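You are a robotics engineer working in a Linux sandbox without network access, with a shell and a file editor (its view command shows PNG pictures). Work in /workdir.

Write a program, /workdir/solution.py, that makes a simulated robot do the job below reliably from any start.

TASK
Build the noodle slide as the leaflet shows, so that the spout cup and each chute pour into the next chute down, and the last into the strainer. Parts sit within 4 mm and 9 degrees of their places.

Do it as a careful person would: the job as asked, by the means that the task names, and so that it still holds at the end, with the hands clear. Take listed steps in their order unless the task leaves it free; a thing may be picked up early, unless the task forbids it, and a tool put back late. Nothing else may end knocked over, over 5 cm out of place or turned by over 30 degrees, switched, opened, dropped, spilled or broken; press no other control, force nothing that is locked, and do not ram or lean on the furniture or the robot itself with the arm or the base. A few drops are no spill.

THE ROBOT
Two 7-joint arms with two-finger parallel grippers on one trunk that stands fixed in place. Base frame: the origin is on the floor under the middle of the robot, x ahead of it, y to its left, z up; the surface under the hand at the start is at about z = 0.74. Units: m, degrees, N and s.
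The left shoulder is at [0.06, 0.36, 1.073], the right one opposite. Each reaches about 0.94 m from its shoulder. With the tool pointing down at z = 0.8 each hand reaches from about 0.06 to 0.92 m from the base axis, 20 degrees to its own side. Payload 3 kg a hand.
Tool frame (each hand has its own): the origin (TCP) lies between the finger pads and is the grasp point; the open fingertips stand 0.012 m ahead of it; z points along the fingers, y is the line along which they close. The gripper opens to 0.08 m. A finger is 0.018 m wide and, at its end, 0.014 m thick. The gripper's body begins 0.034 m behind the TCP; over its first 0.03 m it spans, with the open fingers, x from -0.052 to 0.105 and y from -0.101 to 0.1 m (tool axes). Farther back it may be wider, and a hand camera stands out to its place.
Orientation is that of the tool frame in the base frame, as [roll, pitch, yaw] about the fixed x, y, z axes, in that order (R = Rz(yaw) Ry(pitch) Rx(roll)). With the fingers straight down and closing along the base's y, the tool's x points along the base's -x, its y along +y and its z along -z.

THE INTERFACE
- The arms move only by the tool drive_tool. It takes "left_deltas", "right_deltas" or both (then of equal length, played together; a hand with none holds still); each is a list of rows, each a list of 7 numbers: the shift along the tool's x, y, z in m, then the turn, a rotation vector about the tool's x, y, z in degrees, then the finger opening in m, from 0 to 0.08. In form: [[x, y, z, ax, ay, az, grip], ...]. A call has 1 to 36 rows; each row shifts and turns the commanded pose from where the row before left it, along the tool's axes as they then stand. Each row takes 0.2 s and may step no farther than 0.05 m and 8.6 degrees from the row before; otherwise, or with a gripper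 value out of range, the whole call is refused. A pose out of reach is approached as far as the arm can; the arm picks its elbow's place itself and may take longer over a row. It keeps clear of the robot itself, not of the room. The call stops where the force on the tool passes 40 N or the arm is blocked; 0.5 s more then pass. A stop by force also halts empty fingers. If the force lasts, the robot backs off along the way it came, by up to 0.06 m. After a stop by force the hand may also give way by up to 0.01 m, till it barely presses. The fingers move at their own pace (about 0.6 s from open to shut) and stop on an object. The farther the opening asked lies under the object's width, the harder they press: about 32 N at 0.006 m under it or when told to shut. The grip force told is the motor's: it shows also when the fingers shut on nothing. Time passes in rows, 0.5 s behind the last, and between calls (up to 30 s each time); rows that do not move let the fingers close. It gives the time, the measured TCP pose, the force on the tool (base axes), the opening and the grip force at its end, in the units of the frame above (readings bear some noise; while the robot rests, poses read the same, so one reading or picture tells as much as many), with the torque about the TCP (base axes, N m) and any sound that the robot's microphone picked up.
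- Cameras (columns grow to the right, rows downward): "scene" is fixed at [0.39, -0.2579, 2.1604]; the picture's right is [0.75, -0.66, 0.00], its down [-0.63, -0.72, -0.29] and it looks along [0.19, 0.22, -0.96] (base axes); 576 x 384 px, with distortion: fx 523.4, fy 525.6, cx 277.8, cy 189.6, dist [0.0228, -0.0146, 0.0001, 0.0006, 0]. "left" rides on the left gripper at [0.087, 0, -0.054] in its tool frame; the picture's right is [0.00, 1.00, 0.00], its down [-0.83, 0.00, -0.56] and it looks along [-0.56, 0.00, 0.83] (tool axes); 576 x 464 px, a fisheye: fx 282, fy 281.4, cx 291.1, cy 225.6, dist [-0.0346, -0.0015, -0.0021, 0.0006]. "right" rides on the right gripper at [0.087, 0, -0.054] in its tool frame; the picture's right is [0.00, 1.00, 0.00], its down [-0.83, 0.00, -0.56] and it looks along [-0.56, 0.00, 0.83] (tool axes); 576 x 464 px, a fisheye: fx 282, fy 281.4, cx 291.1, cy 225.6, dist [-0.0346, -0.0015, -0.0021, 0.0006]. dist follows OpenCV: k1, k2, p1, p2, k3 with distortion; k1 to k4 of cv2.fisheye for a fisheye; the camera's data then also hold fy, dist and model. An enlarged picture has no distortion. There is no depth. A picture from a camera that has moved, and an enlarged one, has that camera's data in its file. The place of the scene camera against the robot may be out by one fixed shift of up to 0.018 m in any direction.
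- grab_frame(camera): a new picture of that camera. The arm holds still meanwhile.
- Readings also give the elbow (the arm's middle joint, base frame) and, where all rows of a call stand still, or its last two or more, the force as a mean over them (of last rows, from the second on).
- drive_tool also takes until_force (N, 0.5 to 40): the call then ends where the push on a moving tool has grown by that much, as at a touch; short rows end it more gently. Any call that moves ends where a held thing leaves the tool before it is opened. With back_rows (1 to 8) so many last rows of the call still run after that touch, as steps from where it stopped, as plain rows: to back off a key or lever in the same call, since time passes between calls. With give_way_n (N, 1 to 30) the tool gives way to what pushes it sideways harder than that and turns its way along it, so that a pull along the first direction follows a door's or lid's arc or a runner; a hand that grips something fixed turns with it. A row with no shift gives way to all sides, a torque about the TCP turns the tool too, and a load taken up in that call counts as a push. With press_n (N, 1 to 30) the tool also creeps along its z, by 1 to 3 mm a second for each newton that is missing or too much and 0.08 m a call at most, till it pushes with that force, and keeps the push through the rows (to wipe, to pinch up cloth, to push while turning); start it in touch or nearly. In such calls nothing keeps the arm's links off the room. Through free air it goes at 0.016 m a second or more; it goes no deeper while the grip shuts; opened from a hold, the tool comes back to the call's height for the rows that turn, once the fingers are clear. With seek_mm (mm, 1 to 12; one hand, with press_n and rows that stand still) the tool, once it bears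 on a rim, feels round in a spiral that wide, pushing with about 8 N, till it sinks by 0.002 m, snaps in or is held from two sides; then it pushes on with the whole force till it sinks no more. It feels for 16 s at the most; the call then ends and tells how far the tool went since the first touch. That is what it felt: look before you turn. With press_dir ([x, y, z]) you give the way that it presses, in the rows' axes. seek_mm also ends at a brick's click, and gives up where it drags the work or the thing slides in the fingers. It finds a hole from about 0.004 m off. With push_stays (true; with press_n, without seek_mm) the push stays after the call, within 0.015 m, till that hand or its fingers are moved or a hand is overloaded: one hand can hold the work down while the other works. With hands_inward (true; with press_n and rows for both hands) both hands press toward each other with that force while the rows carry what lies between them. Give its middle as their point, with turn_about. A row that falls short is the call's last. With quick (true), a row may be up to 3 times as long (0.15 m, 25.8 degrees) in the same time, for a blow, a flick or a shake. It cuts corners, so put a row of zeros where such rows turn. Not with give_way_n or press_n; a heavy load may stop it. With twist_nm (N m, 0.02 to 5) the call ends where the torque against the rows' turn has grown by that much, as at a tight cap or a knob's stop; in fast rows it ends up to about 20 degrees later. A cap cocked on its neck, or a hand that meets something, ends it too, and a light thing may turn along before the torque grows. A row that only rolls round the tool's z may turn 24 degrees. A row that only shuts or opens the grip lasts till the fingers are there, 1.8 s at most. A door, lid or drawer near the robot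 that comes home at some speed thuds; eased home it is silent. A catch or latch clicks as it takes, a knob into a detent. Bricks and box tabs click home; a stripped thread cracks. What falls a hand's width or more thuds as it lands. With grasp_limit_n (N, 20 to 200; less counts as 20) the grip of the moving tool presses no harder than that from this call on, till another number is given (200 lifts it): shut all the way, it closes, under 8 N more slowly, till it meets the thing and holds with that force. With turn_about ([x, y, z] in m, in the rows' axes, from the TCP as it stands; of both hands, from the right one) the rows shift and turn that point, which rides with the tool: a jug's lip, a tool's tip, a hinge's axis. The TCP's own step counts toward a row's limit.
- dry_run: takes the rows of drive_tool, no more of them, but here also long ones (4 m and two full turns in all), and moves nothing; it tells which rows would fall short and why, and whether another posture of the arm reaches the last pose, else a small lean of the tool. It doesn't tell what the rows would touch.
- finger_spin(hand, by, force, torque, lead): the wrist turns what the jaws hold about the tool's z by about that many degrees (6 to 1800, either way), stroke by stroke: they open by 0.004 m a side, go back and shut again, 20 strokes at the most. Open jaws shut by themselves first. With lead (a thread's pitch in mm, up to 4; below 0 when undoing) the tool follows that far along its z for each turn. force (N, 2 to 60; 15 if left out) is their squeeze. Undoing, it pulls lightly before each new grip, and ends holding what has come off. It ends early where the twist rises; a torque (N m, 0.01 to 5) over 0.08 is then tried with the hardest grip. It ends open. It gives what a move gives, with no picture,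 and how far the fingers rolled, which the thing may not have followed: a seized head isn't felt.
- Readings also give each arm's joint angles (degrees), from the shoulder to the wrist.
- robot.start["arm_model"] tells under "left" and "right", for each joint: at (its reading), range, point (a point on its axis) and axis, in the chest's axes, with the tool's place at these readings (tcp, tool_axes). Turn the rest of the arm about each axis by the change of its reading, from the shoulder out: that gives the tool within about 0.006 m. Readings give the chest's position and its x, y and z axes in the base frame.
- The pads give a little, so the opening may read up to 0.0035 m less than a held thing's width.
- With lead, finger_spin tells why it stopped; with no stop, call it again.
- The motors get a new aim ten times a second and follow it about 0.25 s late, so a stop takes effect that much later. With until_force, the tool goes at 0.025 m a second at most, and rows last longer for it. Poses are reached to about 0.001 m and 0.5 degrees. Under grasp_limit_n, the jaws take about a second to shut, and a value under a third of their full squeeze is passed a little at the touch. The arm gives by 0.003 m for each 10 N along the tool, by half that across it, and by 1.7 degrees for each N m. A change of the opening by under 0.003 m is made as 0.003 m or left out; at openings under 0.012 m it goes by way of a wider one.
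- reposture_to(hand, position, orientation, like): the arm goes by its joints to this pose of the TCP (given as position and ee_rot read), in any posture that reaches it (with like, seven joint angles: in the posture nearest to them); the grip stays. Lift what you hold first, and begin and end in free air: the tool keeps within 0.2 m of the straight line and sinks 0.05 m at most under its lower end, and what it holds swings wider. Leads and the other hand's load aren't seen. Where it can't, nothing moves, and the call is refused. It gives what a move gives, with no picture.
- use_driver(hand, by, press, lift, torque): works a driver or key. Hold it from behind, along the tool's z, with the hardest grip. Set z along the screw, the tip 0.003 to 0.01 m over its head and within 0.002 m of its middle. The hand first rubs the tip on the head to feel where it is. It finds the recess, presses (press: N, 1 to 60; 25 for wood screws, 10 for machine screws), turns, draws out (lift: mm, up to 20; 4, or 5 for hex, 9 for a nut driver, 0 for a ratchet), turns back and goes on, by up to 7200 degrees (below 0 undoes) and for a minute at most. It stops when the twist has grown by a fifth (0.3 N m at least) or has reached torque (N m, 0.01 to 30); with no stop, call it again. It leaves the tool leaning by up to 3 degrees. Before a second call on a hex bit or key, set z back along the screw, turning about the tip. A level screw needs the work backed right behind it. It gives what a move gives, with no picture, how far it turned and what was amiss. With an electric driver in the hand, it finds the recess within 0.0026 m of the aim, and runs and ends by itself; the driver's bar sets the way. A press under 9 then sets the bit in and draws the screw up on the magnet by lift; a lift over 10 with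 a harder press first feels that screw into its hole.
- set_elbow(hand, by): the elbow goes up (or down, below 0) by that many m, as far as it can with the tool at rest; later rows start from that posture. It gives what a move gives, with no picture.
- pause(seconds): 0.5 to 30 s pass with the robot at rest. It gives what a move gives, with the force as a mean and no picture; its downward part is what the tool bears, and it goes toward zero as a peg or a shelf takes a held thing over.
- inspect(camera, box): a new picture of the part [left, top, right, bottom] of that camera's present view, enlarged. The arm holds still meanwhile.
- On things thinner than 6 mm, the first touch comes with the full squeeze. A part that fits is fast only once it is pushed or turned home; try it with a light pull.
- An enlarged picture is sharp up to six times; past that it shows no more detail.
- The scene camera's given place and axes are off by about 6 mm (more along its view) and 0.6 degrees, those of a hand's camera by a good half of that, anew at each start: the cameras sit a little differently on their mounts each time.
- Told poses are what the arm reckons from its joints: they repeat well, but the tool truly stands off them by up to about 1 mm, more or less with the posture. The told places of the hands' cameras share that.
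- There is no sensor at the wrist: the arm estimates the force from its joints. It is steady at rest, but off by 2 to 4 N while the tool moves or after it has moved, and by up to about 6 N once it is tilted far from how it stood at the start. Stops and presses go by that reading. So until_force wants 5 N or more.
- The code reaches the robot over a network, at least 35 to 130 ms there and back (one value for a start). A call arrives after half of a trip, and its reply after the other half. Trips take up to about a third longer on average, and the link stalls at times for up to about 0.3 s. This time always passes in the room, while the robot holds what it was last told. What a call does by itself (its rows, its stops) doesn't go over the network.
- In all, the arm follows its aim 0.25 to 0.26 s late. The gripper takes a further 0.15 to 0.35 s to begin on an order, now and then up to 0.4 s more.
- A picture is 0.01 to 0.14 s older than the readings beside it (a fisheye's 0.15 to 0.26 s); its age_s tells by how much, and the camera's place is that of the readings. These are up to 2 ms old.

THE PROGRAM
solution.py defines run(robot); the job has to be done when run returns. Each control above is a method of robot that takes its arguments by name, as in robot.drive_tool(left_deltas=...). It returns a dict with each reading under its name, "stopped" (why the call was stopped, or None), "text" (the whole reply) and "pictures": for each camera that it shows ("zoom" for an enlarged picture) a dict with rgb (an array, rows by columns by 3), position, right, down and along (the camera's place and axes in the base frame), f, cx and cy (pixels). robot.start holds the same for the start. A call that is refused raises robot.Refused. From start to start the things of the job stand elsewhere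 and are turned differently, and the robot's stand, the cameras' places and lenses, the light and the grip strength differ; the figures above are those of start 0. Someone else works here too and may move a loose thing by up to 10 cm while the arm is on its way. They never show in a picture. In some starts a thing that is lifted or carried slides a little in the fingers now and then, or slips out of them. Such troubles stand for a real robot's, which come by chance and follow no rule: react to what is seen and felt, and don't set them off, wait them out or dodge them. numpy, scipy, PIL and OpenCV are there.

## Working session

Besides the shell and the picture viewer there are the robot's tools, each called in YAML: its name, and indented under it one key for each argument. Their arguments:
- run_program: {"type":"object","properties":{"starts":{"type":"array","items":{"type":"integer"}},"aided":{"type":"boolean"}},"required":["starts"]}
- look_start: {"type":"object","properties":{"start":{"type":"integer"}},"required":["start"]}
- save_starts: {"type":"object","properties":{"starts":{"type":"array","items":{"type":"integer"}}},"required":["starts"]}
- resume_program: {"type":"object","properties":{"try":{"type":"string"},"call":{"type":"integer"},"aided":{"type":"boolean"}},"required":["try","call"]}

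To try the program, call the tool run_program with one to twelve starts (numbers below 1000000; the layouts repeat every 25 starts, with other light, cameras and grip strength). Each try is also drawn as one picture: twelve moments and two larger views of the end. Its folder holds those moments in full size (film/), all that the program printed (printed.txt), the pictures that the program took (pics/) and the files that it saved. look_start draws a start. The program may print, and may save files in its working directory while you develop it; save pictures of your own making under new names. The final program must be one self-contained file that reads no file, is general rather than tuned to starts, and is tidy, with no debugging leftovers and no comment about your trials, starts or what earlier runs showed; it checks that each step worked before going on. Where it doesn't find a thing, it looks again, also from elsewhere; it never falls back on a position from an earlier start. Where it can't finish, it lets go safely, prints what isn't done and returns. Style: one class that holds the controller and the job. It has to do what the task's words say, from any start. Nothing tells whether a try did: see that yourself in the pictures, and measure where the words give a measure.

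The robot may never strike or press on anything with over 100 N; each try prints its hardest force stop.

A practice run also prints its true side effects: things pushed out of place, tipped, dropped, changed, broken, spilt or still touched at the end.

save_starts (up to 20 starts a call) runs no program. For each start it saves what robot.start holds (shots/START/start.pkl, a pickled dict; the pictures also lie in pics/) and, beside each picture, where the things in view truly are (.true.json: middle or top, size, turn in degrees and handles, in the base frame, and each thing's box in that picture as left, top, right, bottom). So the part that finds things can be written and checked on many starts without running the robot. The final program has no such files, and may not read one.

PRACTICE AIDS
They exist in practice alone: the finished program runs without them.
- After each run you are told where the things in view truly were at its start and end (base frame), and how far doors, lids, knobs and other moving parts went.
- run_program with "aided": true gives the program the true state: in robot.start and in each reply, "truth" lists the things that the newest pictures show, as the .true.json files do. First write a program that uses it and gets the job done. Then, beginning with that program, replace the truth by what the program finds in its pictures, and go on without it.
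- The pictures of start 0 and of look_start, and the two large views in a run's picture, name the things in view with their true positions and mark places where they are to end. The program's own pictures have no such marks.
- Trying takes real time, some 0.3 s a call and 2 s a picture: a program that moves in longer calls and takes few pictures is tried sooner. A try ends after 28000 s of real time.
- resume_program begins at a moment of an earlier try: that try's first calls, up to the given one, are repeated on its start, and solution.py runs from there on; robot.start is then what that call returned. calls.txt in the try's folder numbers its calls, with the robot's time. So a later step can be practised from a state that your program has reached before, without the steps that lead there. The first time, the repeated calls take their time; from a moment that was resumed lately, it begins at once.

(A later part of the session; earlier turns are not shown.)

View /workdir/runs/076_start5020/film.png

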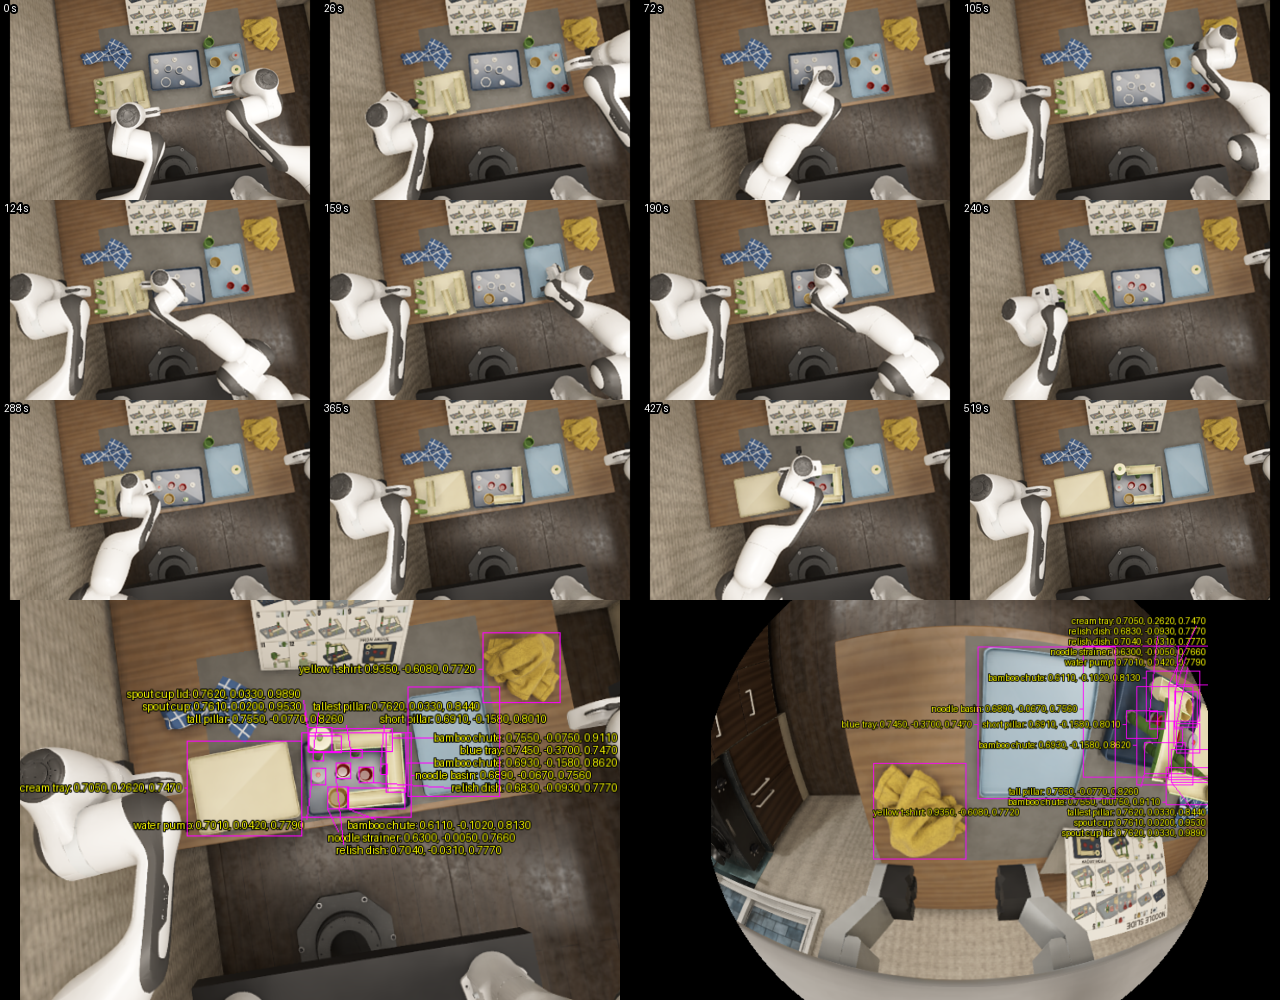

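run_program:
  starts: [5010,5018,5001,5023,5009,5016]
  aided: false

```text
start 5010: the program ran to its end; ended at 570 s after 248 calls; force stops 0; side effects: none; picture: runs/077_start5010/film.png
truly, at the start (base frame, m): noodle basin middle [0.796, -0.132, 0.756], turned 178.0 degrees; shortest pillar middle [0.789, 0.33, 0.769], turned 1.0 degrees; short pillar middle [0.733, 0.329, 0.793], turned 1.0 degrees; tall pillar middle [0.677, 0.328, 0.818], turned 1.0 degrees; tallest pillar middle [0.621, 0.328, 0.836], turned 1.0 degrees; bamboo chute middle [0.706, 0.108, 0.77], turned 1.0 degrees; bamboo chute middle [0.705, 0.184, 0.77], turned 1.0 degrees; bamboo chute middle [0.704, 0.26, 0.77], turned 1.0 degrees; spout cup middle [0.85, -0.424, 0.775], turned 142.0 degrees; spout cup lid middle [0.728, -0.463, 0.756], turned 164.0 degrees; water pump middle [0.934, -0.513, 0.768], turned -4.0 degrees; noodle strainer middle [0.729, -0.368, 0.764], turned -101.0 degrees; relish dish middle [0.618, -0.395, 0.757], turned -170.0 degrees; relish dish middle [0.657, -0.476, 0.757], turned 76.0 degrees; cream tray middle [0.706, 0.214, 0.747], turned 1.0 degrees; blue tray middle [0.748, -0.412, 0.747], turned -106.0 degrees
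truly, at the end (base frame, m): noodle basin middle [0.716, -0.09, 0.756], turned -178.0 degrees; shortest pillar middle [0.675, -0.017, 0.777], turned -178.0 degrees; short pillar middle [0.626, -0.102, 0.801], turned -178.0 degrees; tall pillar middle [0.713, -0.157, 0.826], turned -178.0 degrees; tallest pillar middle [0.823, -0.152, 0.844], turned 92.0 degrees; bamboo chute middle [0.673, -0.018, 0.813], turned 2.0 degrees; bamboo chute middle [0.627, -0.104, 0.862], turned 93.0 degrees; bamboo chute middle [0.715, -0.157, 0.911], turned -179.0 degrees; spout cup middle [0.811, -0.153, 0.953], turned -176.0 degrees; spout cup lid middle [0.824, -0.152, 0.989], turned -37.0 degrees; water pump middle [0.826, -0.09, 0.779], turned 4.0 degrees; noodle strainer middle [0.77, -0.024, 0.766], turned -90.0 degrees; relish dish middle [0.754, -0.1, 0.777], turned 96.0 degrees; relish dish middle [0.689, -0.088, 0.777], turned -69.0 degrees; cream tray middle [0.706, 0.214, 0.747], turned 1.0 degrees; blue tray middle [0.748, -0.412, 0.747], turned -106.0 degrees
Trouble: the basin isn't where it was.
The noodle slide is built.

start 5018: the program ran to its end; ended at 562 s after 257 calls; force stops 0; side effects: none; picture: runs/077_start5018/film.png
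truly, at the start (base frame, m): noodle basin middle [0.805, 0.025, 0.756], turned 167.0 degrees; shortest pillar middle [0.784, 0.456, 0.769], turned -1.0 degrees; short pillar middle [0.728, 0.457, 0.793], turned -1.0 degrees; tall pillar middle [0.672, 0.458, 0.818], turned -1.0 degrees; tallest pillar middle [0.616, 0.459, 0.836], turned -1.0 degrees; bamboo chute middle [0.694, 0.237, 0.77], turned -1.0 degrees; bamboo chute middle [0.695, 0.313, 0.77], turned -1.0 degrees; bamboo chute middle [0.697, 0.389, 0.77], turned -1.0 degrees; spout cup middle [0.94, -0.25, 0.771], turned 113.0 degrees; spout cup lid middle [0.762, -0.376, 0.756], turned 30.0 degrees; water pump middle [0.814, -0.267, 0.771], turned 70.0 degrees; noodle strainer middle [0.74, -0.275, 0.764], turned 180.0 degrees; relish dish middle [0.62, -0.246, 0.757], turned -58.0 degrees; relish dish middle [0.664, -0.394, 0.757], turned 49.0 degrees; cream tray middle [0.698, 0.343, 0.747], turned -1.0 degrees; blue tray middle [0.745, -0.32, 0.747], turned -90.0 degrees
truly, at the end (base frame, m): noodle basin middle [0.686, -0.024, 0.756], turned 107.0 degrees; shortest pillar middle [0.746, 0.035, 0.777], turned -163.0 degrees; short pillar middle [0.652, 0.06, 0.801], turned -163.0 degrees; tall pillar middle [0.622, -0.038, 0.826], turned -74.0 degrees; tallest pillar middle [0.654, -0.143, 0.844], turned -73.0 degrees; bamboo chute middle [0.745, 0.037, 0.813], turned -73.0 degrees; bamboo chute middle [0.651, 0.059, 0.862], turned 17.0 degrees; bamboo chute middle [0.623, -0.04, 0.911], turned 107.0 degrees; spout cup middle [0.651, -0.131, 0.953], turned 104.0 degrees; spout cup lid middle [0.655, -0.144, 0.989], turned 122.0 degrees; water pump middle [0.715, -0.13, 0.779], turned 17.0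 degrees; noodle strainer middle [0.765, -0.061, 0.766], turned -101.0 degrees; relish dish middle [0.686, -0.063, 0.777], turned 47.0 degrees; relish dish middle [0.683, 0.003, 0.777], turned -124.0 degrees; cream tray middle [0.698, 0.343, 0.747], turned -1.0 degrees; blue tray middle [0.745, -0.32, 0.747], turned -90.0 degrees
Trouble: the basin didn't slide along.
Trouble: the tall pillar didn't sink into its place.
The noodle slide is built.

start 5001: the program ran to its end; ended at 427 s after 212 calls; force stops 0; side effects: none; picture: runs/077_start5001/film.png
truly, at the start (base frame, m): noodle basin middle [0.758, 0.061, 0.756], turned -91.0 degrees; shortest pillar middle [0.747, 0.532, 0.769], turned -5.0 degrees; short pillar middle [0.691, 0.537, 0.793], turned -5.0 degrees; tall pillar middle [0.636, 0.542, 0.818], turned -5.0 degrees; tallest pillar middle [0.58, 0.547, 0.836], turned -5.0 degrees; bamboo chute middle [0.641, 0.32, 0.77], turned -5.0 degrees; bamboo chute middle [0.648, 0.395, 0.77], turned -5.0 degrees; bamboo chute middle [0.655, 0.471, 0.77], turned -5.0 degrees; spout cup middle [0.88, -0.243, 0.771], turned -5.0 degrees; spout cup lid middle [0.708, -0.258, 0.756], turned 152.0 degrees; water pump middle [0.793, -0.251, 0.771], turned 161.0 degrees; noodle strainer middle [0.694, -0.151, 0.764], turned -126.0 degrees; relish dish middle [0.59, -0.14, 0.757], turned -159.0 degrees; relish dish middle [0.62, -0.262, 0.757], turned -34.0 degrees; blue tray middle [0.695, -0.22, 0.747], turned -90.0 degrees; cream tray middle [0.653, 0.425, 0.747], turned -5.0 degrees
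truly, at the end (base frame, m): noodle basin middle [0.623, 0.061, 0.756], turned -91.0 degrees; shortest pillar middle [0.548, 0.024, 0.777], turned -91.0 degrees; short pillar middle [0.629, -0.029, 0.801], turned -91.0 degrees; tall pillar middle [0.689, 0.055, 0.826], turned -92.0 degrees; tallest pillar middle [0.691, 0.166, 0.844], turned -91.0 degrees; bamboo chute middle [0.547, 0.022, 0.813], turned 89.0 degrees; bamboo chute middle [0.631, -0.029, 0.862], turned 179.0 degrees; bamboo chute middle [0.689, 0.057, 0.911], turned -91.0 degrees; spout cup middle [0.69, 0.153, 0.953], turned -92.0 degrees; spout cup lid middle [0.69, 0.166, 0.989], turned -72.0 degrees; water pump middle [0.628, 0.171, 0.779], turned 179.0 degrees; noodle strainer middle [0.56, 0.12, 0.766], turned 158.0 degrees; relish dish middle [0.635, 0.1, 0.777], turned -38.0 degrees; relish dish middle [0.618, 0.035, 0.777], turned -107.0 degrees; cream tray middle [0.653, 0.425, 0.747], turned -5.0 degrees; blue tray middle [0.695, -0.22, 0.747], turned -90.0 degrees
Trouble: the grip has to be planned anew.
The noodle slide is built.

start 5023: the program ran to its end; ended at 441 s after 215 calls; force stops 0; side effects: none; picture: runs/077_start5023/film.png
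truly, at the start (base frame, m): noodle basin middle [0.775, -0.056, 0.756], turned 166.0 degrees; shortest pillar middle [0.744, 0.392, 0.769], turned -4.0 degrees; short pillar middle [0.688, 0.396, 0.793], turned -4.0 degrees; tall pillar middle [0.632, 0.4, 0.818], turned -4.0 degrees; tallest pillar middle [0.576, 0.405, 0.836], turned -4.0 degrees; bamboo chute middle [0.641, 0.178, 0.77], turned -4.0 degrees; bamboo chute middle [0.647, 0.254, 0.77], turned -4.0 degrees; bamboo chute middle [0.653, 0.33, 0.77], turned -4.0 degrees; spout cup middle [0.862, -0.281, 0.771], turned -141.0 degrees; spout cup lid middle [0.713, -0.405, 0.756], turned 87.0 degrees; water pump middle [0.81, -0.414, 0.771], turned -33.0 degrees; noodle strainer middle [0.72, -0.305, 0.764], turned 45.0 degrees; relish dish middle [0.563, -0.302, 0.757], turned 148.0 degrees; relish dish middle [0.618, -0.434, 0.757], turned 168.0 degrees; cream tray middle [0.651, 0.284, 0.747], turned -4.0 degrees; blue tray middle [0.693, -0.365, 0.747], turned -89.0 degrees
truly, at the end (base frame, m): noodle basin middle [0.681, -0.038, 0.756], turned 166.0 degrees; shortest pillar middle [0.662, 0.044, 0.777], turned -104.0 degrees; short pillar middle [0.592, -0.024, 0.801], turned -105.0 degrees; tall pillar middle [0.66, -0.101, 0.826], turned -105.0 degrees; tallest pillar middle [0.767, -0.129, 0.844], turned 166.0 degrees; bamboo chute middle [0.66, 0.044, 0.813], turned -15.0 degrees; bamboo chute middle [0.591, -0.025, 0.862], turned 76.0 degrees; bamboo chute middle [0.661, -0.101, 0.911], turned 166.0 degrees; spout cup middle [0.754, -0.125, 0.953], turned 167.0 degrees; spout cup lid middle [0.767, -0.128, 0.989], turned -123.0 degrees; water pump middle [0.787, -0.07, 0.779], turned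 75.0 degrees; noodle strainer middle [0.753, 0.009, 0.766], turned 22.0 degrees; relish dish middle [0.715, -0.06, 0.777], turned 152.0 degrees; relish dish middle [0.657, -0.028, 0.777], turned 175.0 degrees; blue tray middle [0.693, -0.365, 0.747], turned -89.0 degrees; cream tray middle [0.651, 0.284, 0.747], turned -4.0 degrees
Trouble: the dish isn't where it was.
The noodle slide is built.

start 5009: the program ran to its end; ended at 411 s after 211 calls; force stops 0; side effects: none; picture: runs/077_start5009/film.png
truly, at the start (base frame, m): noodle basin middle [0.749, 0.015, 0.756], turned -91.0 degrees; shortest pillar middle [0.739, 0.465, 0.769], turned 0.0 degrees; short pillar middle [0.683, 0.465, 0.793], turned 0.0 degrees; tall pillar middle [0.627, 0.465, 0.818], turned 0.0 degrees; tallest pillar middle [0.571, 0.465, 0.836], turned 0.0 degrees; bamboo chute middle [0.628, 0.248, 0.77], turned -1.0 degrees; bamboo chute middle [0.653, 0.32, 0.77], turned 0.0 degrees; bamboo chute middle [0.653, 0.396, 0.77], turned 0.0 degrees; spout cup middle [0.898, -0.275, 0.771], turned -55.0 degrees; spout cup lid middle [0.724, -0.311, 0.756], turned -96.0 degrees; water pump middle [0.885, -0.358, 0.768], turned -91.0 degrees; noodle strainer middle [0.757, -0.222, 0.764], turned 27.0 degrees; relish dish middle [0.577, -0.199, 0.757], turned 131.0 degrees; relish dish middle [0.586, -0.347, 0.757], turned 81.0 degrees; cream tray middle [0.655, 0.35, 0.747], turned 0.0 degrees; blue tray middle [0.695, -0.27, 0.747], turned -90.0 degrees
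truly, at the end (base frame, m): noodle basin middle [0.639, 0.013, 0.756], turned -91.0 degrees; shortest pillar middle [0.563, -0.023, 0.777], turned -91.0 degrees; short pillar middle [0.645, -0.077, 0.801], turned -92.0 degrees; tall pillar middle [0.704, 0.007, 0.826], turned -91.0 degrees; tallest pillar middle [0.707, 0.117, 0.844], turned -2.0 degrees; bamboo chute middle [0.563, -0.025, 0.813], turned 89.0 degrees; bamboo chute middle [0.646, -0.077, 0.862], turned 179.0 degrees; bamboo chute middle [0.704, 0.009, 0.911], turned -91.0 degrees; spout cup middle [0.706, 0.104, 0.953], turned -93.0 degrees; spout cup lid middle [0.707, 0.117, 0.989], turned 102.0 degrees; water pump middle [0.646, 0.123, 0.779], turned -1.0 degrees; noodle strainer middle [0.576, 0.073, 0.766], turned -77.0 degrees; relish dish middle [0.652, 0.052, 0.777], turned 136.0 degrees; relish dish middle [0.634, -0.012, 0.777], turned -17.0 degrees; blue tray middle [0.695, -0.27, 0.747], turned -90.0 degrees; cream tray middle [0.655, 0.35, 0.747], turned 0.0 degrees
The noodle slide is built.

start 5016: the program ran to its end; ended at 434 s after 207 calls; force stops 0; side effects: none; picture: runs/077_start5016/film.png
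truly, at the start (base frame, m): noodle basin middle [0.757, 0.001, 0.756], turned -84.0 degrees; shortest pillar middle [0.725, 0.454, 0.769], turned 1.0 degrees; short pillar middle [0.669, 0.453, 0.793], turned 1.0 degrees; tall pillar middle [0.613, 0.451, 0.818], turned 1.0 degrees; tallest pillar middle [0.557, 0.45, 0.836], turned 1.0 degrees; bamboo chute middle [0.645, 0.231, 0.77], turned 1.0 degrees; bamboo chute middle [0.643, 0.307, 0.77], turned 1.0 degrees; bamboo chute middle [0.641, 0.383, 0.77], turned 1.0 degrees; spout cup middle [0.869, -0.27, 0.771], turned -55.0 degrees; spout cup lid middle [0.585, -0.399, 0.756], turned 97.0 degrees; water pump middle [0.769, -0.38, 0.771], turned 114.0 degrees; noodle strainer middle [0.701, -0.243, 0.764], turned 59.0 degrees; relish dish middle [0.607, -0.243, 0.757], turned 20.0 degrees; relish dish middle [0.575, -0.311, 0.757], turned -93.0 degrees; cream tray middle [0.644, 0.337, 0.747], turned 1.0 degrees; blue tray middle [0.695, -0.32, 0.747], turned -90.0 degrees
truly, at the end (base frame, m): noodle basin middle [0.638, 0.001, 0.756], turned -84.0 degrees; shortest pillar middle [0.568, -0.044, 0.777], turned -84.0 degrees; short pillar middle [0.655, -0.088, 0.801], turned -174.0 degrees; tall pillar middle [0.705, 0.003, 0.826], turned -84.0 degrees; tallest pillar middle [0.693, 0.112, 0.844], turned -84.0 degrees; bamboo chute middle [0.568, -0.046, 0.813], turned 96.0 degrees; bamboo chute middle [0.657, -0.088, 0.862], turned -174.0 degrees; bamboo chute middle [0.705, 0.004, 0.911], turned -84.0 degrees; spout cup middle [0.694, 0.1, 0.953], turned -85.0 degrees; spout cup lid middle [0.693, 0.113, 0.989], turned -50.0 degrees; water pump middle [0.631, 0.111, 0.779], turned 95.0 degrees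; noodle strainer middle [0.568, 0.052, 0.766], turned 79.0 degrees; relish dish middle [0.646, 0.04, 0.777], turned -64.0 degrees; relish dish middle [0.637, -0.025, 0.777], turned -149.0 degrees; blue tray middle [0.694, -0.32, 0.747], turned -90.0 degrees; cream tray middle [0.644, 0.337, 0.747], turned 1.0 degrees
Trouble: the grip has to be planned anew.
The noodle slide is built.
```

```bash
cd /workdir && cmp solution.py final_v4.py && echo same && wc -l solution.py && cat measure_ends2.py && cat ends2.txt | cut -c1-80
```

```text
same
1832 solution.py
import numpy as np, importlib.util
sp=importlib.util.spec_from_file_location('s','solution.py'); S=importlib.util.module_from_spec(sp); sp.loader.exec_module(S)
names=['shortest pillar','short pillar','tall pillar','tallest pillar','chute','chute','chute','spout cup','lid','pump','strainer','dish','dish']
for line in open('ends2.txt'):
    n,rest=line.split(None,1); rows=[list(map(float,r.split())) if r.strip()!='-' else None for r in rest.split('|')]
    b=S.upright((*rows[0][:2],0.74),rows[0][3]); out=[]
    for name,seat in S.STEPS:
        want=b@seat; mid=S.middle_of(name,want); per=S.KINDS[name].period or (90 if name=='pump' else 0)
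        c=[r for r,m in zip(rows[1:],names) if m==name and r]
        if not c: print(n,name,'not listed'); continue
        r=min(c,key=lambda r:S.length(r[:3]-mid))
        out.append((S.length(r[:3]-mid)*1e3,abs(S.wrap(r[3]-S.yaw_of(want),per)) if per else 0,name))
    d=max(out); a=max(out,key=lambda o:o[1])
    print(n,len(out),'parts; worst place %.1f mm (%s), worst turn %.0f deg (%s)'%(d[0],d[2],a[1],a[2]))
5014 .683 -.017 .756 -95 | .605 -.049 .777 -94 | .684 -.107 .801 175 | .748 -.02
5012 .634 .042 .756 -94 | .557 .01 .777 -94 | .635 -.048 .801 -95 | .7 .033 .826
5006 .718 -.065 .756 132 | .749 .013 .777 -138 | .653 -.003 .801 -138 | .666 -.1
5003 .736 .029 .756 19 | .796 -.03 .777 -160 | .818 .065 .801 -161 | .719 .092 .
5020 .689 -.067 .756 -94 | - | .691 -.158 .801 176 | .755 -.077 .826 177 | .762 
5011 .679 -.079 .756 -90 | - | .687 -.17 .801 180 | .745 -.085 .826 179 | .746 .
```

```bash
cd /workdir && cat >> ends2.txt <<'EOF'
5010 .716 -.09 .756 -178 | .675 -.017 .777 -178 | .626 -.102 .801 -178 | .713 -.157 .826 -178 | .823 -.152 .844 92 | .673 -.018 .813 2 | .627 -.104 .862 93 | .715 -.157 .911 -179 | .811 -.153 .953 -176 | .824 -.152 .989 -37 | .826 -.09 .779 4 | .77 -.024 .766 -90 | .754 -.1 .777 96 | .689 -.088 .777 -69
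5018 .686 -.024 .756 107 | .746 .035 .777 -163 | .652 .06 .801 -163 | .622 -.038 .826 -74 | .654 -.143 .844 -73 | .745 .037 .813 -73 | .651 .059 .862 17 | .623 -.04 .911 107 | .651 -.131 .953 104 | .655 -.144 .989 122 | .715 -.13 .779 17 | .765 -.061 .766 -101 | .686 -.063 .777 47 | .683 .003 .777 -124
5001 .623 .061 .756 -91 | .548 .024 .777 -91 | .629 -.029 .801 -91 | .689 .055 .826 -92 | .691 .166 .844 -91 | .547 .022 .813 89 | .631 -.029 .862 179 | .689 .057 .911 -91 | .69 .153 .953 -92 | .69 .166 .989 -72 | .628 .171 .779 179 | .56 .12 .766 158 | .635 .1 .777 -38 | .618 .035 .777 -107
5023 .681 -.038 .756 166 | .662 .044 .777 -104 | .592 -.024 .801 -105 | .66 -.101 .826 -105 | .767 -.129 .844 166 | .66 .044 .813 -15 | .591 -.025 .862 76 | .661 -.101 .911 166 | .754 -.125 .953 167 | .767 -.128 .989 -123 | .787 -.07 .779 75 | .753 .009 .766 22 | .715 -.06 .777 152 | .657 -.028 .777 175
5009 .639 .013 .756 -91 | .563 -.023 .777 -91 | .645 -.077 .801 -92 | .704 .007 .826 -91 | .707 .117 .844 -2 | .563 -.025 .813 89 | .646 -.077 .862 179 | .704 .009 .911 -91 | .706 .104 .953 -93 | .707 .117 .989 102 | .646 .123 .779 -1 | .576 .073 .766 -77 | .652 .052 .777 136 | .634 -.012 .777 -17
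5016 .638 .001 .756 -84 | .568 -.044 .777 -84 | .655 -.088 .801 -174 | .705 .003 .826 -84 | .693 .112 .844 -84 | .568 -.046 .813 96 | .657 -.088 .862 -174 | .705 .004 .911 -84 | .694 .1 .953 -85 | .693 .113 .989 -50 | .631 .111 .779 95 | .568 .052 .766 79 | .646 .04 .777 -64 | .637 -.025 .777 -149
EOF
wc -l ends2.txt; python3 measure_ends2.py; cmp solution.py final_v4.py && echo same; grep -nE "open\(|pickle|truth|imwrite|np\.load" solution.py | head
```

```text
12 ends2.txt
5014 13 parts; worst place 2.1 mm (lid), worst turn 1 deg (shortest pillar)
5012 13 parts; worst place 2.4 mm (lid), worst turn 1 deg (pump)
5006 13 parts; worst place 1.5 mm (short pillar), worst turn 2 deg (pump)
5003 13 parts; worst place 1.3 mm (dish), worst turn 1 deg (shortest pillar)
5020 shortest pillar not listed
5020 12 parts; worst place 1.2 mm (dish), worst turn 1 deg (pump)
5011 shortest pillar not listed
5011 12 parts; worst place 1.9 mm (spout cup), worst turn 4 deg (pump)
5010 13 parts; worst place 1.9 mm (chute), worst turn 2 deg (pump)
5018 13 parts; worst place 1.8 mm (chute), worst turn 3 deg (spout cup)
5001 13 parts; worst place 1.3 mm (tallest pillar), worst turn 1 deg (tall pillar)
5023 13 parts; worst place 1.8 mm (tallest pillar), worst turn 1 deg (pump)
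5009 13 parts; worst place 1.3 mm (pump), worst turn 2 deg (spout cup)
5016 13 parts; worst place 1.2 mm (chute), worst turn 1 deg (pump)
same
```

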